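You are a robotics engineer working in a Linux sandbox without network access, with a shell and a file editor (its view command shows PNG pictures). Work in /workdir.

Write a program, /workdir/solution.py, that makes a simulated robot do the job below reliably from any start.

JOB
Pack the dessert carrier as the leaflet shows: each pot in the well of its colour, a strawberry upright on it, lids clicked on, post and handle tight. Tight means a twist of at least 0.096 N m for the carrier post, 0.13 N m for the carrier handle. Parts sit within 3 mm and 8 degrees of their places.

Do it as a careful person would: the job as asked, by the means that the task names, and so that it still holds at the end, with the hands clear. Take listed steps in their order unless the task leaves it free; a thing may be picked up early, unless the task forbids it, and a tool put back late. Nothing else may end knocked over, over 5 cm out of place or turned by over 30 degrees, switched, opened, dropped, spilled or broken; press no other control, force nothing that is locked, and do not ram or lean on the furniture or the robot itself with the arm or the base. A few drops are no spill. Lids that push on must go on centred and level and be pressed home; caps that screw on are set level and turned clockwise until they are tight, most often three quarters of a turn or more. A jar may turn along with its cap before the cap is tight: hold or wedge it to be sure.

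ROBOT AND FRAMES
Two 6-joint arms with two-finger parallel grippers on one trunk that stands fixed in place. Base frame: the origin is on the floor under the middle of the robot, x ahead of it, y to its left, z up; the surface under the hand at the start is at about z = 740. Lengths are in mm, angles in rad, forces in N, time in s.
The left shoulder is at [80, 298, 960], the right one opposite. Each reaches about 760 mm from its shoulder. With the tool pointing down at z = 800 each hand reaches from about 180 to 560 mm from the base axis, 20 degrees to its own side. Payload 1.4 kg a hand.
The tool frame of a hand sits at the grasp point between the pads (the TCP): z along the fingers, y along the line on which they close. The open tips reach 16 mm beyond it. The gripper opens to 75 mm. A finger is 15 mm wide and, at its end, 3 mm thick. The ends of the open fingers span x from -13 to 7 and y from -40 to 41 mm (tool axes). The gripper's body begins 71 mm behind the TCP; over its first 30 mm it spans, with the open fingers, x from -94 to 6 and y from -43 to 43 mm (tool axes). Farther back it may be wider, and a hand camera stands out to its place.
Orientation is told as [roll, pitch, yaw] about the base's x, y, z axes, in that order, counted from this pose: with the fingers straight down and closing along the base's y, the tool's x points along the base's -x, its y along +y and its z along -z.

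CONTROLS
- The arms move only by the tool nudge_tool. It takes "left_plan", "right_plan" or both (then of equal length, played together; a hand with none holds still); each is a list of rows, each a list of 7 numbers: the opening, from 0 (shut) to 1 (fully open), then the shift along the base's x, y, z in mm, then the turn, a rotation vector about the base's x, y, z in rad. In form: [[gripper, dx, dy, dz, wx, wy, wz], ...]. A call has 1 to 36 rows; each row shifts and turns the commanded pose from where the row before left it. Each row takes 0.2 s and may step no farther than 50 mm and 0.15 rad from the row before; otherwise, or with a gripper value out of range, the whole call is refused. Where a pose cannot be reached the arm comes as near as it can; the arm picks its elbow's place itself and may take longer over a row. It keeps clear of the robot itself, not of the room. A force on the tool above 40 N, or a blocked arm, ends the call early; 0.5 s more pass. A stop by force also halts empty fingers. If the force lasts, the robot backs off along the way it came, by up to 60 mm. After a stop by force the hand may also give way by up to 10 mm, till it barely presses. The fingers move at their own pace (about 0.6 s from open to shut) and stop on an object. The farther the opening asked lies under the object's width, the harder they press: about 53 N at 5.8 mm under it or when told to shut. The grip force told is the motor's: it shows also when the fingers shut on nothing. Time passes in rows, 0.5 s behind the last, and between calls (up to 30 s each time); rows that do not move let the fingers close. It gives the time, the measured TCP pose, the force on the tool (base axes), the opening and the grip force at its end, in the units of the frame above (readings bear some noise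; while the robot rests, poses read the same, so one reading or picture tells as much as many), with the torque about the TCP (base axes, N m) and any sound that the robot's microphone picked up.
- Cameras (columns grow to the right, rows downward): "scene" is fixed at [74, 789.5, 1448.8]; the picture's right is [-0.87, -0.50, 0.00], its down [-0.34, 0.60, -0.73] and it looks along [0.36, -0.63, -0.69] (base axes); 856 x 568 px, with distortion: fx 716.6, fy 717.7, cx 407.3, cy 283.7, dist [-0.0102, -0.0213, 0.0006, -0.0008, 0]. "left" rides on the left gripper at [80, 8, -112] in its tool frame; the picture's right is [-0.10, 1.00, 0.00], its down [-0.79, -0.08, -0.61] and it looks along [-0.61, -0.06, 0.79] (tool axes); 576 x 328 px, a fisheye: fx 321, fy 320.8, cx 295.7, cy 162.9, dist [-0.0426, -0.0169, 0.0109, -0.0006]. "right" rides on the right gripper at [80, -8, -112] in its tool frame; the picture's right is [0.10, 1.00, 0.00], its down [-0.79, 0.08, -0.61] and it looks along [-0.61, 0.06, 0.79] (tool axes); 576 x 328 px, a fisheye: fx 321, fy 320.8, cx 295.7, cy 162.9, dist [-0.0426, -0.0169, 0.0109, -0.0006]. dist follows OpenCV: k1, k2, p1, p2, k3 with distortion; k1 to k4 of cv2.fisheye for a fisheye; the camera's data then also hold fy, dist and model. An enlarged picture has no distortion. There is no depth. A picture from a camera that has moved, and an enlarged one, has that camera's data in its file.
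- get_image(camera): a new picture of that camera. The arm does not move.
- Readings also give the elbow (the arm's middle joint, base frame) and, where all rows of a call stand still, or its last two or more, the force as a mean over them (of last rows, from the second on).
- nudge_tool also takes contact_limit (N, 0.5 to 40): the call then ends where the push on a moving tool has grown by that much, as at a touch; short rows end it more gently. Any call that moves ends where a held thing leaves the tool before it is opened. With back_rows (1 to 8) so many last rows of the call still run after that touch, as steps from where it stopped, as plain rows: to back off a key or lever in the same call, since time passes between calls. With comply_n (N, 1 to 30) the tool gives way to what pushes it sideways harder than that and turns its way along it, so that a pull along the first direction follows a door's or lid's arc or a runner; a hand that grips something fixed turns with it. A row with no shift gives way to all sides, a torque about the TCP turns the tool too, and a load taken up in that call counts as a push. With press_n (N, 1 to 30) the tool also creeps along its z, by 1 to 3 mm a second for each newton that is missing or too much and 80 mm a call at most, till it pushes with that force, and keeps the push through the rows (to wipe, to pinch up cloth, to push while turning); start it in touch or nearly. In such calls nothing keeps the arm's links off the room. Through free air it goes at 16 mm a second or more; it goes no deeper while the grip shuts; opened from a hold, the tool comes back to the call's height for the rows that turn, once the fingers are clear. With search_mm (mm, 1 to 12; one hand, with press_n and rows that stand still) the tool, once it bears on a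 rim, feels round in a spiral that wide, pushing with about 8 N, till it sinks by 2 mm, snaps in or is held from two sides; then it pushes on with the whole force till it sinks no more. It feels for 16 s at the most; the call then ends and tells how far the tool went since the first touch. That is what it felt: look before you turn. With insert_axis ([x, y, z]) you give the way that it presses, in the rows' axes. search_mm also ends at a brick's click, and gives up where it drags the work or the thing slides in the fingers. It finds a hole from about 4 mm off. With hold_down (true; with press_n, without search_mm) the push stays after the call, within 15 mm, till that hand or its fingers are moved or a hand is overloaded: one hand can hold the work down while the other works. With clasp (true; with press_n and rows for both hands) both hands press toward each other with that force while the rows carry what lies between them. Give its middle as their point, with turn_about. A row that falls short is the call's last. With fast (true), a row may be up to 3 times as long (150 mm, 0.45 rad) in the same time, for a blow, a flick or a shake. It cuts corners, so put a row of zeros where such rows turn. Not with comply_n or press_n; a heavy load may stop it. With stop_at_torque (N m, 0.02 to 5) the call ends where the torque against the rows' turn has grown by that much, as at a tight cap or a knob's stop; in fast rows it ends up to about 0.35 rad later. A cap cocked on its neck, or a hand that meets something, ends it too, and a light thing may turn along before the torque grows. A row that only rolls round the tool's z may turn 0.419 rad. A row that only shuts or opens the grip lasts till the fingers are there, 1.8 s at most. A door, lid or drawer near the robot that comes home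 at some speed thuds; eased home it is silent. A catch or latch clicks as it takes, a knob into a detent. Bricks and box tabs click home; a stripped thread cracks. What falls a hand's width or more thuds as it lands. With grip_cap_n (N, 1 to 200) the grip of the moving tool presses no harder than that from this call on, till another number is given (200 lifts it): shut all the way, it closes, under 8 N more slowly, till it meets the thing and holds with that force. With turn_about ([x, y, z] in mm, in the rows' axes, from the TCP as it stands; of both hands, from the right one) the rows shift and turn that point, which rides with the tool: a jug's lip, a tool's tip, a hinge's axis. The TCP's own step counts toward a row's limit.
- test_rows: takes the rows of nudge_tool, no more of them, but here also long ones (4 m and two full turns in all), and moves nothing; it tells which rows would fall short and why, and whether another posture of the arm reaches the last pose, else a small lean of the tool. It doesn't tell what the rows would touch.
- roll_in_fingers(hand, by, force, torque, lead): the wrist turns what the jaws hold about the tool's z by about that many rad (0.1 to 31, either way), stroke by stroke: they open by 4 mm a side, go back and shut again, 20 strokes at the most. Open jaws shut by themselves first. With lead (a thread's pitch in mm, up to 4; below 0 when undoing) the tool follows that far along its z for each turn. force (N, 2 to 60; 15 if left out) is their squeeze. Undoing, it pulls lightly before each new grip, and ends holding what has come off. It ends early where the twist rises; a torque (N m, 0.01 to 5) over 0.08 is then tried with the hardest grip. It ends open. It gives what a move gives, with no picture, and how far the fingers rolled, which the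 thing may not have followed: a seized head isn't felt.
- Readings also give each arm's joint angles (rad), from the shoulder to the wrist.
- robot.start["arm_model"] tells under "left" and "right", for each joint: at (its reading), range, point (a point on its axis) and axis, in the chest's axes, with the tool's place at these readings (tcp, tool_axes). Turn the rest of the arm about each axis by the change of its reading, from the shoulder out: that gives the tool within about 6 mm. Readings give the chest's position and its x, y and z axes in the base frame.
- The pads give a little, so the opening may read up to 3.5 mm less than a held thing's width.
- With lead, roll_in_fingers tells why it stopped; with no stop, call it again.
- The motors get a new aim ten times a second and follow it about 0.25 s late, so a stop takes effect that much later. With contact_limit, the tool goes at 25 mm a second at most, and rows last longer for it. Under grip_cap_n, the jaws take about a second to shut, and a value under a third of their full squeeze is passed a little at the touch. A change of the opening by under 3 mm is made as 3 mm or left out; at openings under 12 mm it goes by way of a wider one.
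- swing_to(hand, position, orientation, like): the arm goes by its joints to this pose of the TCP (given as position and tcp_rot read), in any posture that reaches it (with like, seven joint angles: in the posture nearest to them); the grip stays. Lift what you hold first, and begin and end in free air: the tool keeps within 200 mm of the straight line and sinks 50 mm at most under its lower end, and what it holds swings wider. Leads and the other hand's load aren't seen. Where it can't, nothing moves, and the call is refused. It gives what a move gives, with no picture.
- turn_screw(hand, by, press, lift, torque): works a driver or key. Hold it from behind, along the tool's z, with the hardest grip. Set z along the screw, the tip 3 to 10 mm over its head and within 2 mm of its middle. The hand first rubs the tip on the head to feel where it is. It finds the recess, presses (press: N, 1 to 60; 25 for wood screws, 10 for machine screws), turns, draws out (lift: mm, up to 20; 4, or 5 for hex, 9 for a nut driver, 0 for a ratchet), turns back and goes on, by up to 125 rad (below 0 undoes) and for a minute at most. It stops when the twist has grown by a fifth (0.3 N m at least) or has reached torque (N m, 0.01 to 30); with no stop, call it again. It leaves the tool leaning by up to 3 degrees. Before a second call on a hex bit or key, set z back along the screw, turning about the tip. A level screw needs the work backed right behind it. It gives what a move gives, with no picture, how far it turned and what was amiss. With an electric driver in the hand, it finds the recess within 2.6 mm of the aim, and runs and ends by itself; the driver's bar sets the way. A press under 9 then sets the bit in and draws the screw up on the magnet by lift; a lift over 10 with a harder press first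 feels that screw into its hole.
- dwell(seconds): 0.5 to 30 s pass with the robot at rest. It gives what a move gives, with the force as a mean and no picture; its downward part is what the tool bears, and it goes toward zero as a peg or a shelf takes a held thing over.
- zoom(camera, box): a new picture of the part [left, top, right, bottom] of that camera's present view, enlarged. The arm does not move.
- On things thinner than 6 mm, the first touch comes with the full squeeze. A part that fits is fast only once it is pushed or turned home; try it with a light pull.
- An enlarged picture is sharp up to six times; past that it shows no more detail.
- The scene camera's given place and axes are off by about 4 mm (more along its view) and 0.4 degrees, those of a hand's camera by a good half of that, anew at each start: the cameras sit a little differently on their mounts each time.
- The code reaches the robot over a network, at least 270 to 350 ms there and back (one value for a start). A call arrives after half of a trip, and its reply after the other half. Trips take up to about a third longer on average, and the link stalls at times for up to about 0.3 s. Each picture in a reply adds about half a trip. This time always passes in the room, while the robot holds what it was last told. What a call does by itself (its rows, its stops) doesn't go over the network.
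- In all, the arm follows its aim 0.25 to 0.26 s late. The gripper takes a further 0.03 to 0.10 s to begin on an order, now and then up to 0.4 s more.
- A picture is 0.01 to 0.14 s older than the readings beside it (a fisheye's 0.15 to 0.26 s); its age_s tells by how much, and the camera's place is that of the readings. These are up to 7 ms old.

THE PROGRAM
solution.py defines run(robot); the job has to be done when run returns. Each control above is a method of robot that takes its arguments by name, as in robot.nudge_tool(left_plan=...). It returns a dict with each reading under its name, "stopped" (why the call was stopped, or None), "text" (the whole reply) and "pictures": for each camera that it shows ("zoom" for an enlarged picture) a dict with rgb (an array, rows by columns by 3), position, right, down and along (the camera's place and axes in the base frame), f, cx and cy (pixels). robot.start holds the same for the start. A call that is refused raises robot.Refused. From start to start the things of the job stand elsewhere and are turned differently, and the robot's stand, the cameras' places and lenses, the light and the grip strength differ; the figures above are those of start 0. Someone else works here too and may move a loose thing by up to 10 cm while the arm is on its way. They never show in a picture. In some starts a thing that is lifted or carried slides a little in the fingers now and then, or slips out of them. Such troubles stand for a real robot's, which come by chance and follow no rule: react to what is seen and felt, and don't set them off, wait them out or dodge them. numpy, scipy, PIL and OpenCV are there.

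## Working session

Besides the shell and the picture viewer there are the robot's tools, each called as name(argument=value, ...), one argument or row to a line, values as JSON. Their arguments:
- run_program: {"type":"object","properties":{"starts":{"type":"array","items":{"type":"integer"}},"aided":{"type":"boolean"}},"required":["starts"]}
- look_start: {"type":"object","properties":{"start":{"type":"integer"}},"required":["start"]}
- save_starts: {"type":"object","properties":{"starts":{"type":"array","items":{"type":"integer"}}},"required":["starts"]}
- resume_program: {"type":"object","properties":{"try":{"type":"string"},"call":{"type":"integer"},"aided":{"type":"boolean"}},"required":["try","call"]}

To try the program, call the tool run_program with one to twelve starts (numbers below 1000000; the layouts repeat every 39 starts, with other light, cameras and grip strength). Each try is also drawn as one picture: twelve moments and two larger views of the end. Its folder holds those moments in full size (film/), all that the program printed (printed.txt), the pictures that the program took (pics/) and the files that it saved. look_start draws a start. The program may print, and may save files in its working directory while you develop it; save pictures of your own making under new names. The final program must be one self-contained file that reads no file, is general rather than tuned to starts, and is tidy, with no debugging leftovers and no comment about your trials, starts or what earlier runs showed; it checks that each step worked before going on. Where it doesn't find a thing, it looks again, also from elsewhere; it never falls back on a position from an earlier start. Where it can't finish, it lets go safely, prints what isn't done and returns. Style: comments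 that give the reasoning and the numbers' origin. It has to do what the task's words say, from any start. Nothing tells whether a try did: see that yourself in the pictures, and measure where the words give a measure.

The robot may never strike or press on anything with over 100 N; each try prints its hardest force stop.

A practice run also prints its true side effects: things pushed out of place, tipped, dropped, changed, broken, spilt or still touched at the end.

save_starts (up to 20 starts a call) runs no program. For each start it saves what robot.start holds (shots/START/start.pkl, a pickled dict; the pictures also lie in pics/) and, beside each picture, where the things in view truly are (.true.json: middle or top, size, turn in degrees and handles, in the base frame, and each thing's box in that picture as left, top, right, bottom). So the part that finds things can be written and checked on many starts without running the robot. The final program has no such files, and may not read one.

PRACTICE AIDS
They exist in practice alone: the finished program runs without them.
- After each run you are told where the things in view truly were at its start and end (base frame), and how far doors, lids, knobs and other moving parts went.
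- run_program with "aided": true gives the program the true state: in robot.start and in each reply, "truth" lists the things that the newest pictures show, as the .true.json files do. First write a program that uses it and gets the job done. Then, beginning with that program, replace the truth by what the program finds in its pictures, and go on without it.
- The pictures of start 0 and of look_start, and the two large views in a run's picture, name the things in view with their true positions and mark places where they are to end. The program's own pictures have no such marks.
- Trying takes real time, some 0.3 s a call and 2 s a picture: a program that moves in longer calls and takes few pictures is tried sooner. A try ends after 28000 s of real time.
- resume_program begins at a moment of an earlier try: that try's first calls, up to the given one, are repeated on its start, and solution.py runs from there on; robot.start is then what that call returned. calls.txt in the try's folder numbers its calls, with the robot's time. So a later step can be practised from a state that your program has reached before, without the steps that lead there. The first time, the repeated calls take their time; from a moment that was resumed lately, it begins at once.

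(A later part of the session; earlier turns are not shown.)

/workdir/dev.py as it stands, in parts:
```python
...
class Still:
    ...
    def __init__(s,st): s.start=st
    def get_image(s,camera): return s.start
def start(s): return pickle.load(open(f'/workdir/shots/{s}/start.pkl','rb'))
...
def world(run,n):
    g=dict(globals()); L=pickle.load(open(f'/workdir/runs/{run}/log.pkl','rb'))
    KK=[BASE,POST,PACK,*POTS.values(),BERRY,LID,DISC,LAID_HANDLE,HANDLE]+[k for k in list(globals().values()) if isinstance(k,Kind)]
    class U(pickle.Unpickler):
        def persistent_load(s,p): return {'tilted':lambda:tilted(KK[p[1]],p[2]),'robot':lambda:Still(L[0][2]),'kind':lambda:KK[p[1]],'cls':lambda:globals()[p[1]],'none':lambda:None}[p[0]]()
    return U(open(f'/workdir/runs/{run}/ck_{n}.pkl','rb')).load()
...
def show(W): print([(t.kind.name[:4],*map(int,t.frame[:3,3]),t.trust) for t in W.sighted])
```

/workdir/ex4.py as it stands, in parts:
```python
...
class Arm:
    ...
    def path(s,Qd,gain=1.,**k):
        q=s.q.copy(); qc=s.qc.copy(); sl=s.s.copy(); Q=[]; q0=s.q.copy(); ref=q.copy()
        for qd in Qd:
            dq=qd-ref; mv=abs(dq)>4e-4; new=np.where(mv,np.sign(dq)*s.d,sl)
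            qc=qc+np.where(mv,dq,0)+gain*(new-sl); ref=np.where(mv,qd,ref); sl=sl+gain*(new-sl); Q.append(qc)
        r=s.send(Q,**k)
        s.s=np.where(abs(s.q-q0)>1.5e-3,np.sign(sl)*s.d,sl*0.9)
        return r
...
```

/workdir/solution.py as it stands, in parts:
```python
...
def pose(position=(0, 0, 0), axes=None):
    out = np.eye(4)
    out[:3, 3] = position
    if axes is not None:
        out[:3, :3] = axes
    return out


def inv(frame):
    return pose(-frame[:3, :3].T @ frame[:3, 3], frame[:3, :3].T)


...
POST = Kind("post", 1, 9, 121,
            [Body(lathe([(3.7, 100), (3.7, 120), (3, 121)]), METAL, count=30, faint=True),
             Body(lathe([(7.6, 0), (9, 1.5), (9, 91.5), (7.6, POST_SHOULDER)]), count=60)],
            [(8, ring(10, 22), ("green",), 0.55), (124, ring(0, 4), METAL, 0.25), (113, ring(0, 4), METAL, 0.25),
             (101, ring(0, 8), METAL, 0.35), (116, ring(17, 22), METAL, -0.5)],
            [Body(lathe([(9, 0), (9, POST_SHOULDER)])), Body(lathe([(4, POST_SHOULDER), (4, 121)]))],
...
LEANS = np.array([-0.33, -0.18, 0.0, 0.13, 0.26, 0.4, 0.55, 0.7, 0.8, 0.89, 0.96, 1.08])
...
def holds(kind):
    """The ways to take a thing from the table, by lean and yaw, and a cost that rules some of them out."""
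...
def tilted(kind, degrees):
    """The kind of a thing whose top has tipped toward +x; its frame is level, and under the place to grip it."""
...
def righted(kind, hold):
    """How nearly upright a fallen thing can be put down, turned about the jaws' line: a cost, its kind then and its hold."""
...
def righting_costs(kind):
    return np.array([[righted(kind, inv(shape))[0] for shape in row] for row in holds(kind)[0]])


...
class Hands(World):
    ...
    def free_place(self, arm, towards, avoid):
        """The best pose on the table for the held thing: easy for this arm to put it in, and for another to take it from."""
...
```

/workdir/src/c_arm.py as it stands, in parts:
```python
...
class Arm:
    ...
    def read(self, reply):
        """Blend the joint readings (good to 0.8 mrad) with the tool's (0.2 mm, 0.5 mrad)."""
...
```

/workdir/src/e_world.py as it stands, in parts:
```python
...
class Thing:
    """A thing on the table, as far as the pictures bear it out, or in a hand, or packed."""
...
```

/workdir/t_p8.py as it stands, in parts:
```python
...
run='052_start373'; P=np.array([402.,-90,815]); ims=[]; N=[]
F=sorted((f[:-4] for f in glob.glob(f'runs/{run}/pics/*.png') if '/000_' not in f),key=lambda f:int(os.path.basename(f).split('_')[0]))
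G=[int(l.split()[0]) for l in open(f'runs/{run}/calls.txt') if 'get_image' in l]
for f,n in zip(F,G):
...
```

```bash
cd /workdir; cat > t_p9.py <<'E'
exec(open('dev.py').read())
import sys
run=sys.argv[1]; want=[int(x) for x in sys.argv[2].split(',')]; ims=[]
F=sorted((f[:-4] for f in glob.glob(f'runs/{run}/pics/*.png') if '/000_' not in f),key=lambda f:int(os.path.basename(f).split('_')[0]))
G=[int(l.split()[0]) for l in open(f'runs/{run}/calls.txt') if 'get_image' in l]
for f,n in zip(F,G):
    if n in want:
        a=cv2.imread(f+'.png'); cv2.putText(a,str(n),(3,14),0,.5,(0,0,255),2); ims.append(a)
while len(ims)%3: ims.append(ims[0]*0)
cv2.imwrite(sys.argv[3],np.vstack([np.hstack(ims[i:i+3]) for i in range(0,len(ims),3)]))
E
python3 t_p9.py 053_start388 100,102,111,114,116,187,189,191,193,195,202,206 v/a.png
cat runs/053_start387/calls.txt | awk '{printf "%s %s %s; ", $1,int($2),substr($4,1,3)}' | cut -c1-7000; ls runs/053_start387/film; cat src/g_job.py | sed -n 1,175p
```

```text
1 3 nud; 2 7 nud; 3 7 get; 4 10 nud; 5 11 get; 6 14 nud; 7 14 get; 8 17 nud; 9 18 get; 10 21 nud; 11 21 get; 12 25 nud; 13 25 get; 14 28 nud; 15 28 get; 16 34 nud; 17 37 nud; 18 37 get; 19 41 nud; 20 41 get; 21 44 nud; 22 44 get; 23 48 nud; 24 48 get; 25 51 nud; 26 51 get; 27 55 nud; 28 55 get; 29 58 nud; 30 59 get; 31 70 nud; 32 75 nud; 33 75 get; 34 80 nud; 35 80 get; 36 85 nud; 37 85 get; 38 89 nud; 39 89 get; 40 94 nud; 41 99 nud; 42 99 get; 43 103 nud; 44 104 get; 45 108 nud; 46 108 get; 47 113 nud; 48 113 get; 49 134 nud; 50 134 get; 51 137 nud; 52 138 get; 53 140 nud; 54 142 nud; 55 144 nud; 56 145 nud; 57 147 nud; 58 149 nud; 59 151 nud; 60 158 nud; 61 159 get; 62 163 nud; 63 165 nud; 64 167 nud; 65 169 nud; 66 170 nud; 67 173 nud; 68 177 nud; 69 177 get; 70 180 nud; 71 181 get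; 72 183 nud; 73 184 nud; 74 186 nud; 75 188 nud; 76 189 nud; 77 190 nud; 78 191 nud; 79 194 nud; 80 201 nud; 81 202 get; 82 204 nud; 83 206 nud; 84 207 nud; 85 209 nud; 86 210 nud; 87 211 nud; 88 214 nud; 89 219 nud; 90 220 get; 91 222 nud; 92 222 get; 93 225 nud; 94 227 nud; 95 228 nud; 96 229 nud; 97 230 nud; 98 236 nud; 99 237 nud; 100 239 nud; 101 241 nud; 102 241 get; 103 249 nud; 104 249 get; 105 253 nud; 106 253 get; 107 255 nud; 108 257 nud; 109 259 nud; 110 260 nud; 111 262 nud; 112 269 nud; 113 269 get; 114 272 nud; 115 274 nud; 116 275 nud; 117 277 nud; 118 279 nud; 119 287 nud; 120 288 nud; 121 290 nud; 122 291 nud; 123 292 nud; 124 295 nud; 125 303 nud; 126 303 get; 127 306 nud; 128 306 get; 129 308 nud; 130 310 nud; 131 311 nud; 132 312 nud; 133 321 nud; 134 322 nud; 135 323 nud; 136 324 nud; 137 326 nud; 138 335 nud; 139 335 get; 140 338 nud; 141 338 get; 142 340 nud; 143 341 nud; 144 343 nud; 145 344 nud; 146 352 nud; 147 354 nud; 148 355 nud; 149 356 nud; 150 358 nud; 151 366 nud; 152 367 get; 153 369 nud; 154 370 get; 155 372 nud; 156 373 nud; 157 375 nud; 158 376 nud; 159 385 nud; 160 386 nud; 161 387 nud; 162 389 nud; 163 391 nud; 164 399 nud; 165 399 get; 166 402 nud; 167 402 get; 168 405 nud; 169 406 nud; 170 408 nud; 171 409 nud; 172 418 nud; 173 419 nud; 174 420 nud; 175 421 nud; 176 423 nud; 177 431 nud; 178 432 get; 179 434 nud; 180 435 get; 181 437 nud; 182 439 nud; 183 440 nud; 184 442 nud; 185 443 nud; 186 451 nud; 187 452 nud; 188 453 nud; 189 455 nud; 190 457 nud; 191 465 nud; 192 465 get; 193 468 nud; 194 468 get; 195 471 nud; 196 472 nud; 197 474 nud; 198 475 nud; 199 485 nud; 200 486 nud; 201 487 nud; 202 488 nud; 203 490 nud; 204 499 nud; 205 499 get; 206 501 nud; 207 502 get; 208 504 nud; 209 505 nud; 210 507 nud; 211 508 nud; 212 517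 nud; 213 518 swi; 214 519 swi; 215 520 nud; 216 522 nud; 217 524 nud; 218 531 nud; 219 532 get; 220 534 nud; 221 534 get; 222 537 nud; 223 538 nud; 224 540 nud; 225 541 nud; 226 542 nud; 227 543 swi; 228 544 swi; 229 545 nud; 230 547 nud; 231 549 nud; 232 555 nud; 233 558 nud; 234 559 get; 235 562 nud; 236 562 get; 237 564 nud; 238 565 nud; 239 567 nud; 240 568 nud; 241 571 nud; 242 575 nud; 243 576 get; 244 579 nud; 245 581 nud; 246 582 nud; 247 584 nud; 248 585 nud; 249 587 nud; 250 589 nud; 251 590 nud; 252 591 get; 253 593 nud; 254 594 nud; 255 596 nud; 256 597 nud; 257 602 nud; 258 603 nud; 259 604 nud; 260 607 nud; 261 607 get; 262 613 nud; 263 613 get; 264 616 nud; 265 616 get; 266 619 nud; 267 620 nud; 268 622 nud; 269 623 nud; 270 626 nud; 271 631 nud; 272 632 get; 273 634 nud; 274 636 nud; 275 637 nud; 276 639 nud; 277 640 nud; 278 642 nud; 279 644 nud; 280 645 nud; 281 646 nud; 282 648 nud; 283 650 nud; 284 650 get; 285 656 nud; 286 656 get; 287 659 nud; 288 660 get; 289 662 nud; 290 663 nud; 291 665 nud; 292 667 nud; 293 670 nud; 294 674 nud; 295 675 get; 296 677 nud; 297 679 nud; 298 681 nud; 299 682 nud; 300 684 nud; 301 686 nud; 302 687 nud; 303 689 nud; 304 691 nud; 305 691 get; 306 696 nud; 307 696 get; 308 700 nud; 309 700 get; 310 702 nud; 311 703 nud; 312 706 nud; 313 707 nud; 314 709 nud; 315 715 nud; 316 715 get; 317 717 nud; 318 719 nud; 319 721 nud; 320 722 nud; 321 723 nud; 322 725 nud; 323 730 nud; 324 735 nud; 325 735 get; 326 738 nud; 327 739 get; 328 741 nud; 329 742 nud; 330 745 nud; 331 746 nud; 332 748 nud; 333 752 nud; 334 753 get; 335 757 nud; 336 760 nud; 337 760 get; 338 764 nud; 339 768 nud; 340 769 get; 341 771 nud; 342 773 nud; 343 774 nud; 344 776 nud; 345 777 nud; 346 779 nud; 347 783 nud; 348 786 nud; 349 787 get; 350 790 nud; 351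 790 get; 352 793 nud; 353 794 get; 354 797 nud; 355 797 get; 356 800 nud; 357 801 get; 358 804 nud; 359 805 get; 360 808 nud; 361 808 get; 362 813 nud; 363 817 nud; 364 817 get; 365 820 nud; 366 821 get; 367 824 nud; 368 824 get; 369 827 nud; 370 828 get; 371 831 nud; 372 831 get; 373 835 nud; 374 835 get; 375 838 nud; 376 839 get; 377 857 nud; 378 857 get; 379 860 nud; 380 860 get; 381 863 nud; 382 864 nud; 383 866 nud; 384 868 nud; 385 869 nud; 386 872 nud; 387 873 nud; 388 875 nud; 389 880 nud; 390 880 get; 391 884 nud; 392 888 nud; 393 891 nud; 394 892 get; 395 895 nud; 396 895 get; 397 898 nud; 398 899 get; 399 902 nud; 400 902 get; 401 905 nud; 402 906 get; 403 909 nud; 404 909 get; 405 913 nud; 406 913 get; 407 918 nud; 408 922 nud; 409 922 get; 410 925 nud; 411 925 get; 412 928 nud; 413 929 get; 414 932 nud; 415 932 get; 416 936 nud; 417 936 get; 418 939 nud; 419 940 get; 420 943 nud; 421 943 get; 422 961 nud; 423 962 get; 424 964 nud; 425 965 nud; 426 967 nud; 427 969 nud; 428 970 nud; 429 971 nud; 430 974 nud; 431 974 get; 432 978 nud; 433 982 nud; 434 985 nud; 435 986 get; 436 989 nud; 437 989 get; 438 992 nud; 439 993 get; 440 996 nud; 441 996 get; 442 999 nud; 443 1000 get; 444 1003 nud; 445 1003 get; 446 1007 nud; 447 1007 get; 448 1012 nud; 449 1016 nud; 450 1016 get; 451 1019 nud; 452 1019 get; 453 1023 nud; 454 1023 get; 455 1026 nud; 456 1026 get; 457 1029 nud; 458 1030 get; 459 1033 nud; 460 1034 get; 461 1037 nud; 462 1037 get; 463 1056 nud; 464 1057 get; 465 1059 nud; 466 1059 get; 467 1062 nud; 468 1064 nud; 469 1066 nud; 470 1067 nud; 471 1069 nud; 472 1070 nud; 473 1072 nud; 474 1075 nud; 475 1076 get; 476 1080 nud; 477 1084 nud; 478 1084 get; 479 1087 nud; 480 1088 nud; 481 1090 nud; 482 1091 nud; 483 1093 nud; 484 1095 nud; 485 1099 nud; 
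00_0s.png
01_41s.png
02_76s.png
03_135s.png
04_194s.png
05_249s.png
06_356s.png
07_451s.png
08_626s.png
09_861s.png
10_962s.png
11_1100s.png

# ------------------------------------------------------------------- the job

class Fitting(NamedTuple):
    """How a part goes on, in mm: its seat's height in the base's frame, and heights above that seat."""
    seat: float
    clear: float   # to pass over what it goes onto
    entry: float   # where it meets the rim of its hole
    within: float  # how exactly it has to be aimed there
    slack: float = 3.0  # how far from its seat it may be seen afterwards


FITTINGS = {POST: Fitting(PLATE_TOP, 12, 12, 0.7), PACK: Fitting(PLATE_TOP, 121, POST_SHOULDER, 1.0),
            **dict.fromkeys(POTS.values(), Fitting(PLATE_TOP, 12.3, 9.4, 1.5)),
            BERRY: Fitting(PLATE_TOP + FLUFF_TOP - 0.5, 9, 0, 0.9, 2.0),  # it sinks into the fluff a little
            LID: Fitting(PLATE_TOP + 51, 31, 9, 0.8),
            DISC: Fitting(106.3, 29, 29, 0.7, 7), HANDLE: Fitting(124.3, 12, 12, 0.7)}
# N m: half as much again as the job asks, since the joints' friction blurs the reading.
TWIST = {POST: 0.17, HANDLE: 0.2}
# rad a row. A stop comes a row late: on the smooth post the pads slip, but the handle has to be turned slowly.
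TURN_STEP = {POST: 0.088, HANDLE: 0.035}
# Both threads run for four turns; a stop before that comes from the joints' friction. The smooth post slips a little.
TURNS = {POST: 3.9, HANDLE: 4.0}
THREAD_PITCH = 1.25  # mm
BASE_WEIGHT = 7.5  # N
TOWER = Body(rounded_box((78, 78, 124), 30, (0, 0, 0)))  # the room that the packed carrier takes


def strokes(costs):
    """From the costs of the poses at YAWS: the cost and the angle of the best clockwise stroke from each."""
    worst = np.maximum.accumulate([np.roll(costs, k, axis=-1) for k in range(19)])[1:]
    scores = np.moveaxis(worst, 0, -1) + 0.3 * np.arange(17, -1, -1)
    return scores.min(-1), YAWS[scores.argmin(-1) + 1]


class Packer(Hands):
    """The steps of the leaflet."""

    def sweeping(self, shift):
        """The ground that the base sweeps on a shift."""
        centre, *plan = column(self.base.solids()[0])
        return [(centre + share * shift, *plan) for share in np.linspace(0, 1, 8)]

    def base_site(self):
        """The shift that brings the base within easy reach of both arms, and the things that lie in its way."""
        plate, light = column(self.base.solids()[0]), self.light_things()
        taken = ~self.table_top() & (norm(GRID - plate[0]) < 420) & (beside(GRID, plate) > 14)
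        for thing in light:
            taken &= norm(GRID - thing.frame[:2, 3]) > thing.kind.radius + 16
        points = np.vstack([[thing.frame[:2, 3] for thing in light] or np.zeros((0, 2)), GRID[taken]])
        needed = np.r_[[thing.kind.radius + 12 for thing in light], np.full(taken.sum(), 6)]
        needed = np.minimum(needed, beside(points, plate) - 2)  # what is close already may stay so
        best = np.inf, None
        for shift in sorted(around(240)[::3, ::3].reshape(-1, 2), key=norm):
            reach = np.array([norm(plate[0] + shift - arm.root[:2]) for arm in self.arms])
            # Beyond 400 mm an arm can't give the handle half a turn; each thing moved is some risk.
            cost = (((np.maximum(reach - 450, 0) / 60) ** 2).sum() + (max(reach.min() - 400, 0) / 20) ** 2
                    + 1.5 * shift.any() + norm(shift) / 200)
            if cost < best[0]:
                met = np.min([beside(points, one) for one in self.sweeping(shift)], 0) < needed
                if not met[len(light):].any() and cost + 1.5 * met.sum() < best[0]:
                    best = cost + 1.5 * met.sum(), (shift, list(itertools.compress(light, met)))
        say("site", round(best[0], 1), plate[0], best[1][0], [t.kind.name for t in best[1][1]])  # DEV
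        return best[1]

    def draw_base_near(self):
        """If the base stands too far off, clear its way and carry it by its stud, just off the table."""
        self.empty_hands()
        shapes = grasps(GRIPS[BASE], YAWS)
        for _ in range(4):
            shift, in_way = self.base_site()
            if not shift.any():
                return
            goal = shifted(self.base.frame, [*shift, 0])
            for thing in in_way:
                self.put_down(self.fetch(thing.kind, chosen=thing), avoid=self.sweeping(shift))
            costs = np.array([self.rate_pick(arm, self.base, self.base.frame @ shapes)
                              + self.rate(arm, goal @ shapes, OPEN / 2, self.columns([self.base]), lambda t: [backed(t, 60)])
                              for arm in self.arms])
            arm, shape = self.choose(costs + LEAN_COSTS[:, None], shapes, self.base)
            if self.take(arm, self.base, shape):
                self.note_lifted(self.base)
                start, end = arm.tool(), shifted(arm.tool(), [*shift, 0])
                stations = [start, raised(start, 10), raised(end, 10), end]
                path = np.vstack([arm.q, arm.q, *(arm.line(*leg) for leg in itertools.pairwise(stations))])
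                path = np.vstack([path, path[-1], path[-1]])
                borne = np.minimum(np.arange(len(path)), np.arange(len(path))[::-1]).clip(0, 3) / 3
                bear = [arm.push(q, -BASE_WEIGHT * share, self.base.hold[:3, 3]) for q, share in zip(path, borne)]
                arm.follow(path, False, bear)
                say("carried", gap(arm.tool(), end) * DEG, arm.force, arm.width)  # DEV
                self.let_go(arm, 70)
                self.move_base(upright(*self.base.frame[:2, 3], yaw=yaw_of(self.base.frame)))
                self.sight_base(arm.look())
                if norm(gap(self.base.frame, goal)[:2]) < 15:
                    return
        raise Trouble("the carrier base could not be brought within reach")

    def clear_round_base(self):
        """Set aside, while the hand can still get at them, the things that the packed carrier would hem in."""
        tower = [column(body) for body in placed([TOWER], self.base.frame)]
        for thing in self.loose():
            tools = thing.frame @ grasps(GRIPS[thing.kind], GRIPS[thing.kind].yaws)
            if min(self.rate_pick(arm, thing, tools, tower, self.loose()).min() for arm in self.arms) >= BLOCKED:
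                try:
                    self.put_down(self.fetch(thing.kind, chosen=thing), avoid=tower)
                except OutOfReach:  # its neighbours are in the way; they will be gone in its turn
                    pass

    def rate_seat(self, arm, kind, seat, tools):
        """The cost of putting a part on its seat from each of some poses, and of its first turn if it has a thread."""
        costs = self.rate_put(arm, kind, self.base.frame @ seat, tools, FITTINGS[kind].clear)
        return strokes(costs)[0] if kind in TWIST else costs

    def uses(self, kind, seat):
        tools = self.base.frame @ seat @ grasps(GRIPS[kind], YAWS)
        blind = (kind is PACK) * (LEANS > 0.6)  # from over the post, a camera that leans more looks past the base
        edge_on = (kind in POTS.values()) * 6 * (LEANS > 0.6)  # nor can it measure the fluff's top, which it sees edge-on
        slant = (kind is BERRY) * 4 * LEANS.clip(0)  # no hole guides a berry, and the steeper the view the truer the aim
        return np.array([self.rate_seat(arm, kind, seat, tools).min(1) + BLOCKED * blind + edge_on + slant for arm in self.arms])

    def best_turn(self, arm, kind, seat, tools):
        """Which of the poses at YAWS is best for putting a part on its seat."""
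        # Most of the base is in view when the camera looks inward over the well.
        costs = self.rate_seat(arm, kind, seat, tools) - 0.01 * (tools[:, :3, 0] @ self.base.frame[:3, :3] @ (seat[:3, 3] * [1, 1, 0]))
        say("put", round(costs.min(), 1), costs.argmin())  # DEV
        if costs.min() > BLOCKED - 1:
            raise Trouble(f"the place of the {kind.name} is out of reach")
        return costs.argmin()

    def sight_under(self, view, thing):
        """The base's pose for the work with a part; the disc hides it, so there the sighting before has to do."""
        return self.base.latest if thing.kind is DISC else self.sight_base(view, thing)

    def present(self, arm, seat):
        """Bring the held part over its seat and measure both; gives the pose to put it in."""
        thing, target = arm.held, self.base.frame @ seat
        tools = self.put_poses(thing, target)
        k = self.best_turn(arm, thing.kind, seat, tools)
        hover = raised(tools[k], FITTINGS[thing.kind].clear + 16)
        self.travel(arm, hover if thing.kind is DISC else self.overlooking(arm, hover, target))
        self.check_hold(arm)
        view = arm.look()
        self.sight_held(view)
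        target = self.sight_under(view, thing) @ seat @ upright(0, 0, 0, YAWS[k])
        hover = raised(target @ inv(thing.hold), FITTINGS[thing.kind].clear + 14)
        if norm(gap(hover, arm.tool())[:2]) > 4:
            self.move(arm, hover, 25)
        return target

    def rehearse(self, kind, seat, uses):
        """Sight the base with an empty hand from where the part will be put on; that arm alone is then fit for it."""
        part = self.search(kind)[0]
        picks = [self.rate_pick(arm, part, part.frame @ grasps(GRIPS[kind], YAWS)).min(1).clip(0, 4) for arm in self.arms]
        k, lean = np.unravel_index((uses + picks + LEAN_COSTS).argmin(), uses.shape)
        arm, tools = self.arms[k], self.base.frame @ seat @ grasps(GRIPS[kind], YAWS)[lean]
        self.use(arm)
        arm.opening = OPEN
        hover = raised(tools[self.best_turn(arm, kind, seat, tools)], FITTINGS[kind].clear + 16)
        self.travel(arm, self.overlooking(arm, hover, self.base.frame))
        self.sight_base(arm.look())
        uses[1 - k] = BLOCKED

    def overlooking(self, arm, tool, target):
        """The pose drawn back toward its camera's side until the camera sees the base under the target."""
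        foot, back = np.r_[target[:2, 3], TABLE + PLATE_TOP], tool[:3, 0] * [1, 1, 0]
        for _ in range(10):
            _, down, along = apply(inv(tool @ arm.mount), foot)
            further = shifted(tool, 10 * back / norm(back))
            if down / along > -0.33 or not self.roomy(arm, further, 12):
                break
            tool = further
        return tool

    def release(self, arm, seat):
        """Let go of a part at its seat, and see that it has come to rest there."""
```

View /workdir/v/a.png

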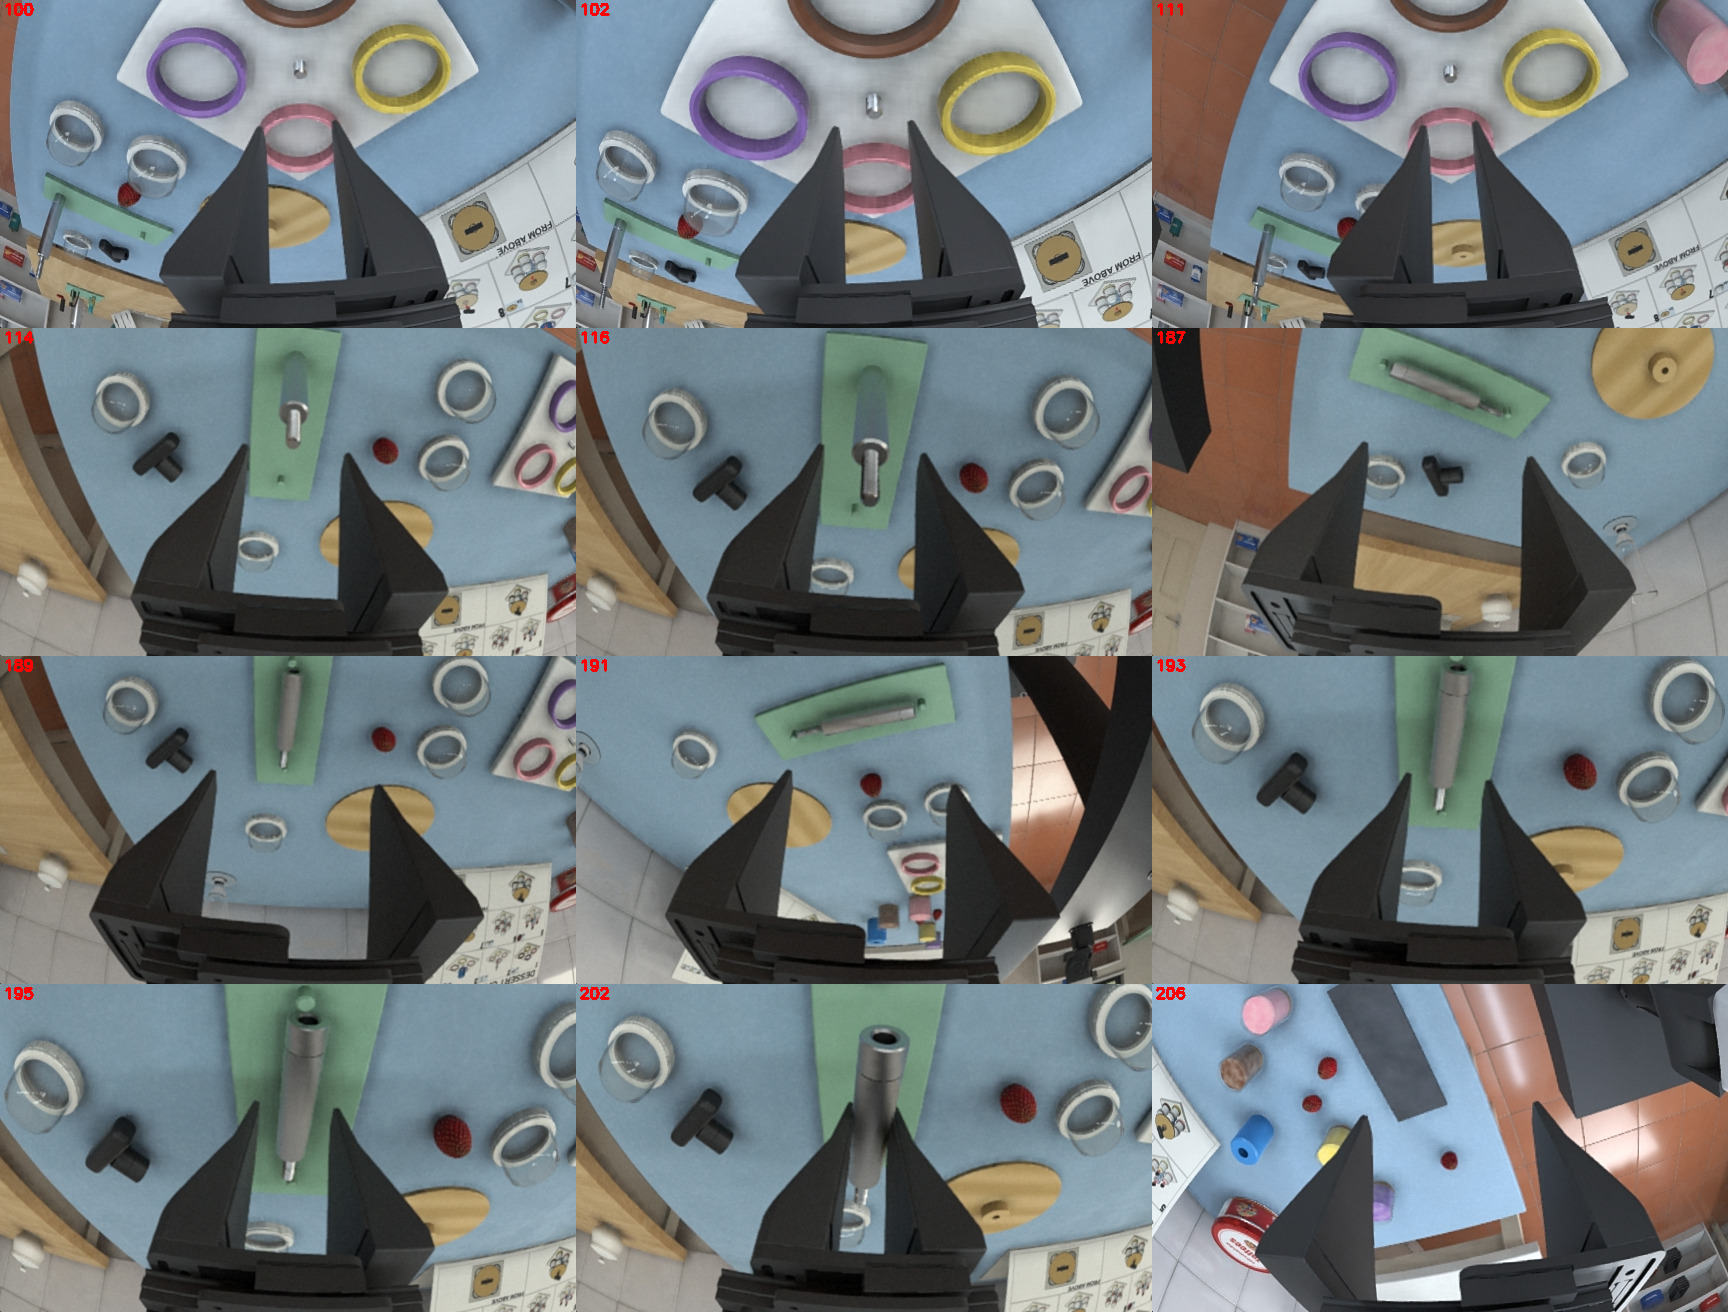

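```bash
cd /workdir; python3 t_p9.py 053_start387 81,90,92,102,104,126,235,284,316,325,334,337 v/a.png; grep -n "def world" -A14 dev.py; ls -d runs/*/ | while read d; do ls $d | grep -q pkl && echo -n "$d "; done | tail -c 600; grep -n "FALLS = " -A14 src/d_things.py; grep -n "class Fall" -A12 src/d_things.py
```

```text
51:def world(run,n):
52-    g=dict(globals()); L=pickle.load(open(f'/workdir/runs/{run}/log.pkl','rb'))
53-    KK=[BASE,POST,PACK,*POTS.values(),BERRY,LID,DISC,LAID_HANDLE,HANDLE]+[k for k in list(globals().values()) if isinstance(k,Kind)]
54-    class U(pickle.Unpickler):
55-        def persistent_load(s,p): return {'tilted':lambda:tilted(KK[p[1]],p[2]),'robot':lambda:Still(L[0][2]),'kind':lambda:KK[p[1]],'cls':lambda:globals()[p[1]],'none':lambda:None}[p[0]]()
56-    return U(open(f'/workdir/runs/{run}/ck_{n}.pkl','rb')).load()
57-def say(*a): pass
58-def keep(*a): pass
59-def show(W): print([(t.kind.name[:4],*map(int,t.frame[:3,3]),t.trust) for t in W.sighted])
_start283/ runs/048_start313/ runs/048_start315/ runs/048_start316/ runs/048_start319/ runs/048_start323/ runs/048_start324/ runs/048_start326/ runs/048_start329/ runs/048_start330/ runs/048_start337/ runs/049_start338/ runs/049_start340/ runs/049_start342/ runs/049_start343/ runs/049_start344/ runs/049_start345/ runs/049_start347/ runs/049_start348/ runs/049_start349/ runs/049_start350/ runs/050_start351/ runs/050_start353/ runs/050_start356/ runs/050_start357/ runs/050_start359/ runs/050_start360/ runs/050_start361/ runs/050_start364/ runs/050_start366/ runs/050_start367/ runs/051_start357/ 186:FALLS = {**{kind: Fall(colour, [Body(lathe([(24.9, 2), (24.9, FLUFF_TOP)]), tuple({colour, "brown"}))], 27, 54, 28,
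187-                       [(90, 0), (50, 0), (0, 0), (180, 0)], 10)
188-            for colour, kind in POTS.items()},
189-         PACK: Fall("blue", PACK.bodies[:1], 34, 54, 32, [(90, 0), (50, 0), (0, 0)], 5),
190-         BERRY: Fall("red", [Body(BERRY_FLESH, ("red", "pink", "brown"), count=40)], 12, 27, 14,
191-                     [(104, 100), (120, -110), (115, -135), (115, 135), (91, 20), (40, 0), (0, 0)], 40),
192-         LID: Fall("white", [LID.bodies[0], Hole(lathe([(27.6, 0), (23.9, 9.8), (23.9, 11.3)]), None, ("white",), 36)],
193-                   5.6, 61, 32, [(109, 0), (0, 0), (180, 0)], 40),
194-         POST: Fall("white", [POST.bodies[0], Body(POST.bodies[1].points, METAL, faint=True)], 47, 18, 46,
195-                    [(90, 0), (0, 0)], 0)}
196-
197-
198-def placed(bodies, frame):
199-    return [type(body)(apply(frame, body.points), body.inside, body.outside, body.count, body.faint) for body in bodies]
200-
175:class Fall(NamedTuple):
176-    """What there is to know of a kind of thing that has fallen over, in mm and degrees."""
177-    colour: str
178-    bodies: list
179-    middle: float  # of its coloured part, along its axis; it is gripped there
180-    width: float
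181-    patch: float   # the radius of that part
182-    rests: list    # the tilts, and turns about its axis, at which it comes to rest; first one on its side
183-    rights: int    # let go at up to this tilt, it falls back upright, or at least not onto its side
184-
185-
186-FALLS = {**{kind: Fall(colour, [Body(lathe([(24.9, 2), (24.9, FLUFF_TOP)]), tuple({colour, "brown"}))], 27, 54, 28,
187-                       [(90, 0), (50, 0), (0, 0), (180, 0)], 10)
```

View /workdir/v/a.png

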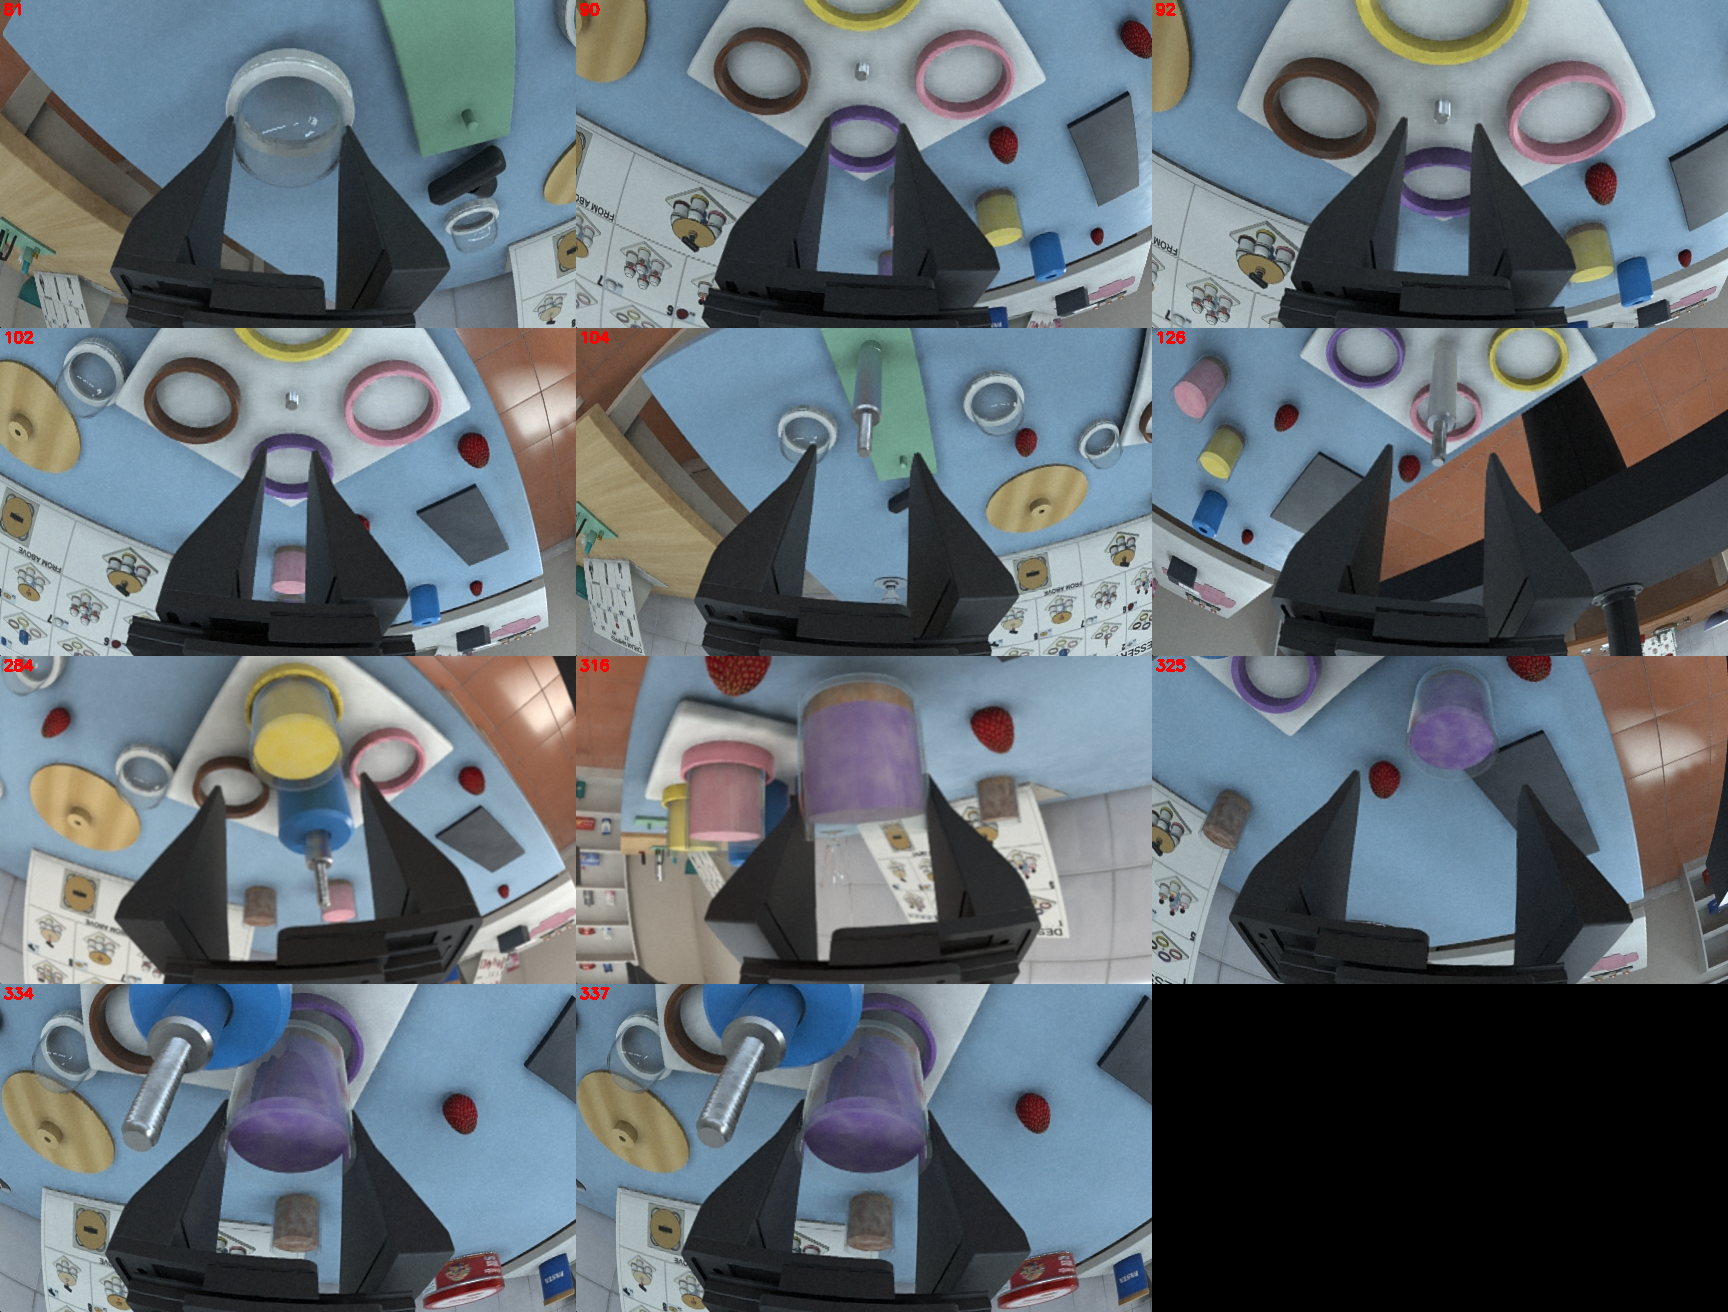

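```bash
cd /workdir; cat > t_q1.py <<'E'
exec(open('dev.py').read())
print(sorted(os.listdir('runs/050_start351'))[:30])
n=sorted(int(f[3:-4]) for f in os.listdir('runs/050_start351') if f.startswith('ck_'))[0]
W=world('050_start351',n); show(W)
arm=W.arms[1]; kind=tilted(POST,90); shapes=holds(kind)[0]
print(arm.name, righting_costs(kind).round(1).T)
import time
for i,lean in enumerate(LEANS):
    for j in range(2):
        cost,k2,hold=righted(kind,inv(shapes[i,j]))
        if cost>=20 and i%4: continue
        t=Thing(k2,pose(),0); t.hold=hold; arm.held=t; t0=time.time()
        tool=inv(hold)
        try: r=W.free_place(arm,arm,())[:2,3]
        except Trouble as e: r=e
        print(lean,j,cost,'putlean',round(np.arctan2(-tool[2,0],-tool[2,2]),2),r,round(time.time()-t0,1))
E
timeout 100 python3 t_q1.py; ls -la --time-style=full-iso runs/053_start380/pics | sed -n '4p;$p'; ls -la --time-style=full-iso runs/053_start38*/calls.txt sol_052.py solution.py; grep -n "def observe" -A42 src/e_world.py; grep -n "def loose" -A6 src/e_world.py
```

```text
['calls.txt', 'ck_1169.pkl', 'ck_1170.pkl', 'ck_126.pkl', 'ck_150.pkl', 'ck_270.pkl', 'ck_290.pkl', 'ck_311.pkl', 'ck_331.pkl', 'ck_351.pkl', 'ck_48.pkl', 'ck_499.pkl', 'ck_528.pkl', 'ck_566.pkl', 'ck_591.pkl', 'ck_628.pkl', 'ck_664.pkl', 'ck_697.pkl', 'ck_726.pkl', 'ck_800.pkl', 'ck_823.pkl', 'ck_938.pkl', 'dev.txt', 'film', 'film.png', 'keep.pkl', 'log.pkl', 'pics', 'printed.txt', 'solution.py']
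[('yell', 573, 355, 740, 2.5), ('pink', 668, 315, 740, 2.5), ('pink', 620, 302, 739, 0.36), ('purp', 356, 502, 739, 2.5), ('stra', 433, 215, 740, 2.5), ('stra', 563, 449, 740, 2.5), ('stra', 438, 270, 740, 2.5), ('cool', 482, 479, 739, 2.0), ('brow', 647, 6, 739, 2.5), ('lid', 322, -104, 739, 2.5), ('lid', 436, -161, 740, 2.5), ('lid', 561, -160, 740, 2.5), ('lid', 327, -232, 740, 2.5), ('keep', 702, -267, 740, 2.5), ('stra', 317, 45, 740, 2.5), ('post', 334, -328, 748, 2.5), ('hand', 311, -355, 746, 2.5)]
right [[20. 20. 20. 20. 20. 20. 20. 20. 20. 20. 25. 25.]
 [20. 20. 20. 20. 20. 20. 20. 20.  0.  0.  0.  0.]]
-0.33 0 20.0 putlean -0.33 [ 476. -468.] 1.4
-0.33 1 20.0 putlean -0.33 [ 388. -492.] 1.2
0.26 0 20.0 putlean 0.26 [ 404. -460.] 2.0
0.26 1 20.0 putlean 0.26 [ 388. -492.] 1.4
0.8 0 20.0 putlean 0.8 [ 404. -460.] 2.2
0.8 1 0.0 putlean -0.77 [336. -40.] 0.2
0.89 1 0.0 putlean -0.68 [336. -40.] 0.2
0.96 1 0.0 putlean -0.61 [336. -40.] 0.2
1.08 1 0.0 putlean -0.49 [336. -40.] 0.2
-rw-r--r-- 1 agent agent    275 1970-01-01 00:00:00.000000000 +0000 000_left.json
-rw-r--r-- 1 agent agent 258684 1970-01-01 00:00:00.000000000 +0000 919_right.png
-rw-r--r-- 1 agent agent  20022 1970-01-01 00:00:00.000000000 +0000 runs/053_start380/calls.txt
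-rw-r--r-- 1 agent agent  21897 1970-01-01 00:00:00.000000000 +0000 runs/053_start381/calls.txt
-rw-r--r-- 1 agent agent  26034 1970-01-01 00:00:00.000000000 +0000 runs/053_start382/calls.txt
-rw-r--r-- 1 agent agent  24662 1970-01-01 00:00:00.000000000 +0000 runs/053_start383/calls.txt
-rw-r--r-- 1 agent agent  21294 1970-01-01 00:00:00.000000000 +0000 runs/053_start384/calls.txt
-rw-r--r-- 1 agent agent  20757 1970-01-01 00:00:00.000000000 +0000 runs/053_start385/calls.txt
-rw-r--r-- 1 agent agent  25194 1970-01-01 00:00:00.000000000 +0000 runs/053_start386/calls.txt
-rw-r--r-- 1 agent agent  10915 1970-01-01 00:00:00.000000000 +0000 runs/053_start387/calls.txt
-rw-r--r-- 1 agent agent   5123 1970-01-01 00:00:00.000000000 +0000 runs/053_start388/calls.txt
-rw-r--r-- 1 agent agent  25278 1970-01-01 00:00:00.000000000 +0000 runs/053_start389/calls.txt
-rw-r--r-- 1 agent agent 140192 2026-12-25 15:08:53.681107089 +0000 sol_052.py
-rw-r--r-- 1 agent agent 141762 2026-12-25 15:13:47.004665464 +0000 solution.py
239:    def observe(self, view):
240-        """Bring the map of loose things up to date with a view."""
241-        self.note_bare(view)
242-        eye, plate = view.frame[:3, 3], column(self.base.solids()[0])
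243-        free = self.workspace(0)
244-        for one in self.fallen():
245-            free &= norm(GRID - one.frame[:2, 3]) > one.kind.radius + 10
246-        for kind in filter(self.wanted, self.kinds):
247-            where = free & ~self.dismissed(kind, GRID) & (beside(GRID, plate) > 10 if kind in POTS.values() else True)
248-            for _, frame in kind.spot(view, PROOF[kind][0], where):
249-                known = [one for one in self.sighted if one.kind is kind and norm(one.frame[:2, 3] - frame[:2, 3]) < 26 + 0.3 * kind.radius]
250-                frame = self.supported(view, kind, frame)
251-                screens = self.screens(view, apply(frame, UP * kind.height / 2), kind.radius, known)
252-                fit = locate(view, kind, frame, (6, 1.5, 0.005, 0.1), (6, 4, 2.5), screens)
253-                if kind is POST and not proven(kind, fit):  # on its peg it may lean by 9 degrees; the marks find its tip
254-                    away, tip = heading(np.arctan2(*(frame[:3, 3] - eye)[1::-1])), pose(UP * kind.height)
255-                    fit = best_fit(locate(view, kind, nudged(frame @ tip, np.r_[0, 0, 0, lean * away]) @ inv(tip),
256-                                          (6, 1.5, 0.02, 0), (6, 4, 2.5), screens) for lean in (-0.13, 0.13))
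257-                shaded = frame[0, 3] < SLAB_FRONT + 40  # the slab's shadow blurs outlines
258-                if proven(kind, fit, 0.8 if shaded else 1) and not self.dismissed(kind, fit.frame[:2, 3]):
259-                    ray = fit.frame[:3, 3] - eye
260-                    doubt = 0.01 * norm(ray) ** 2 / abs(ray[2]) * np.sqrt(sum(body.count for body in kind.bodies) / fit.count)
261-                    self.merge(known[0] if known else None, Thing(kind, fit.frame, doubt), view)
262-            for thing in [one for one in self.sighted if one.kind is kind and one.view is not view]:
263-                self.miss(thing, view)
264-
265-    def miss(self, thing, view):
266-        """Trust a thing less that should have been spotted in a view; forget it only if its very colour is gone."""
267-        eye, middle = view.frame[:3, 3], thing.middle()
268-        rim = middle + lathe([(thing.kind.radius + 10, 0)])[::9]
269-        if (norm(middle - eye) < min(480, 2 * (eye - middle)[2]) and view.visible(view.project(rim)).all()
270-                and not any(body.covers(eye, rim).any() for body in self.screens(view, middle, thing.kind.radius, [thing]))
271-                and not proven(thing.kind, self.sight(view, thing, (4, 1, 0.005, 0.05)))):
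272-            height, region, names, _ = thing.kind.marks[0]
273-            area = around(thing.kind.radius + 10).reshape(-1, 2)
274-            marked = apply(thing.frame @ inv(thing.kind.rests), np.insert(area[region(area)], 2, height, axis=1))
275-            thing.trust -= 1.5 if view.share(names, view.project(marked)).mean() < 0.35 else 0.4 * thing.trust
276-            if thing.trust <= 0:
277-                self.forget(thing)
278-
279-    def merge(self, known, seen, view):
280-        if known is None:
281-            known = seen
123:    def loose(self, *kinds):
124-        """The best attested things on the table."""
125-        return [thing for kind in kinds or self.kinds for thing in
126-                sorted((one for one in self.sighted if one.kind is kind), key=lambda one: -one.trust)[:max(self.wanted(kind), 0)]]
127-
128-    def solids(self, without=()):
129-        things = self.loose() + self.fallen() + self.packed + ([self.base] if self.base else [])
```

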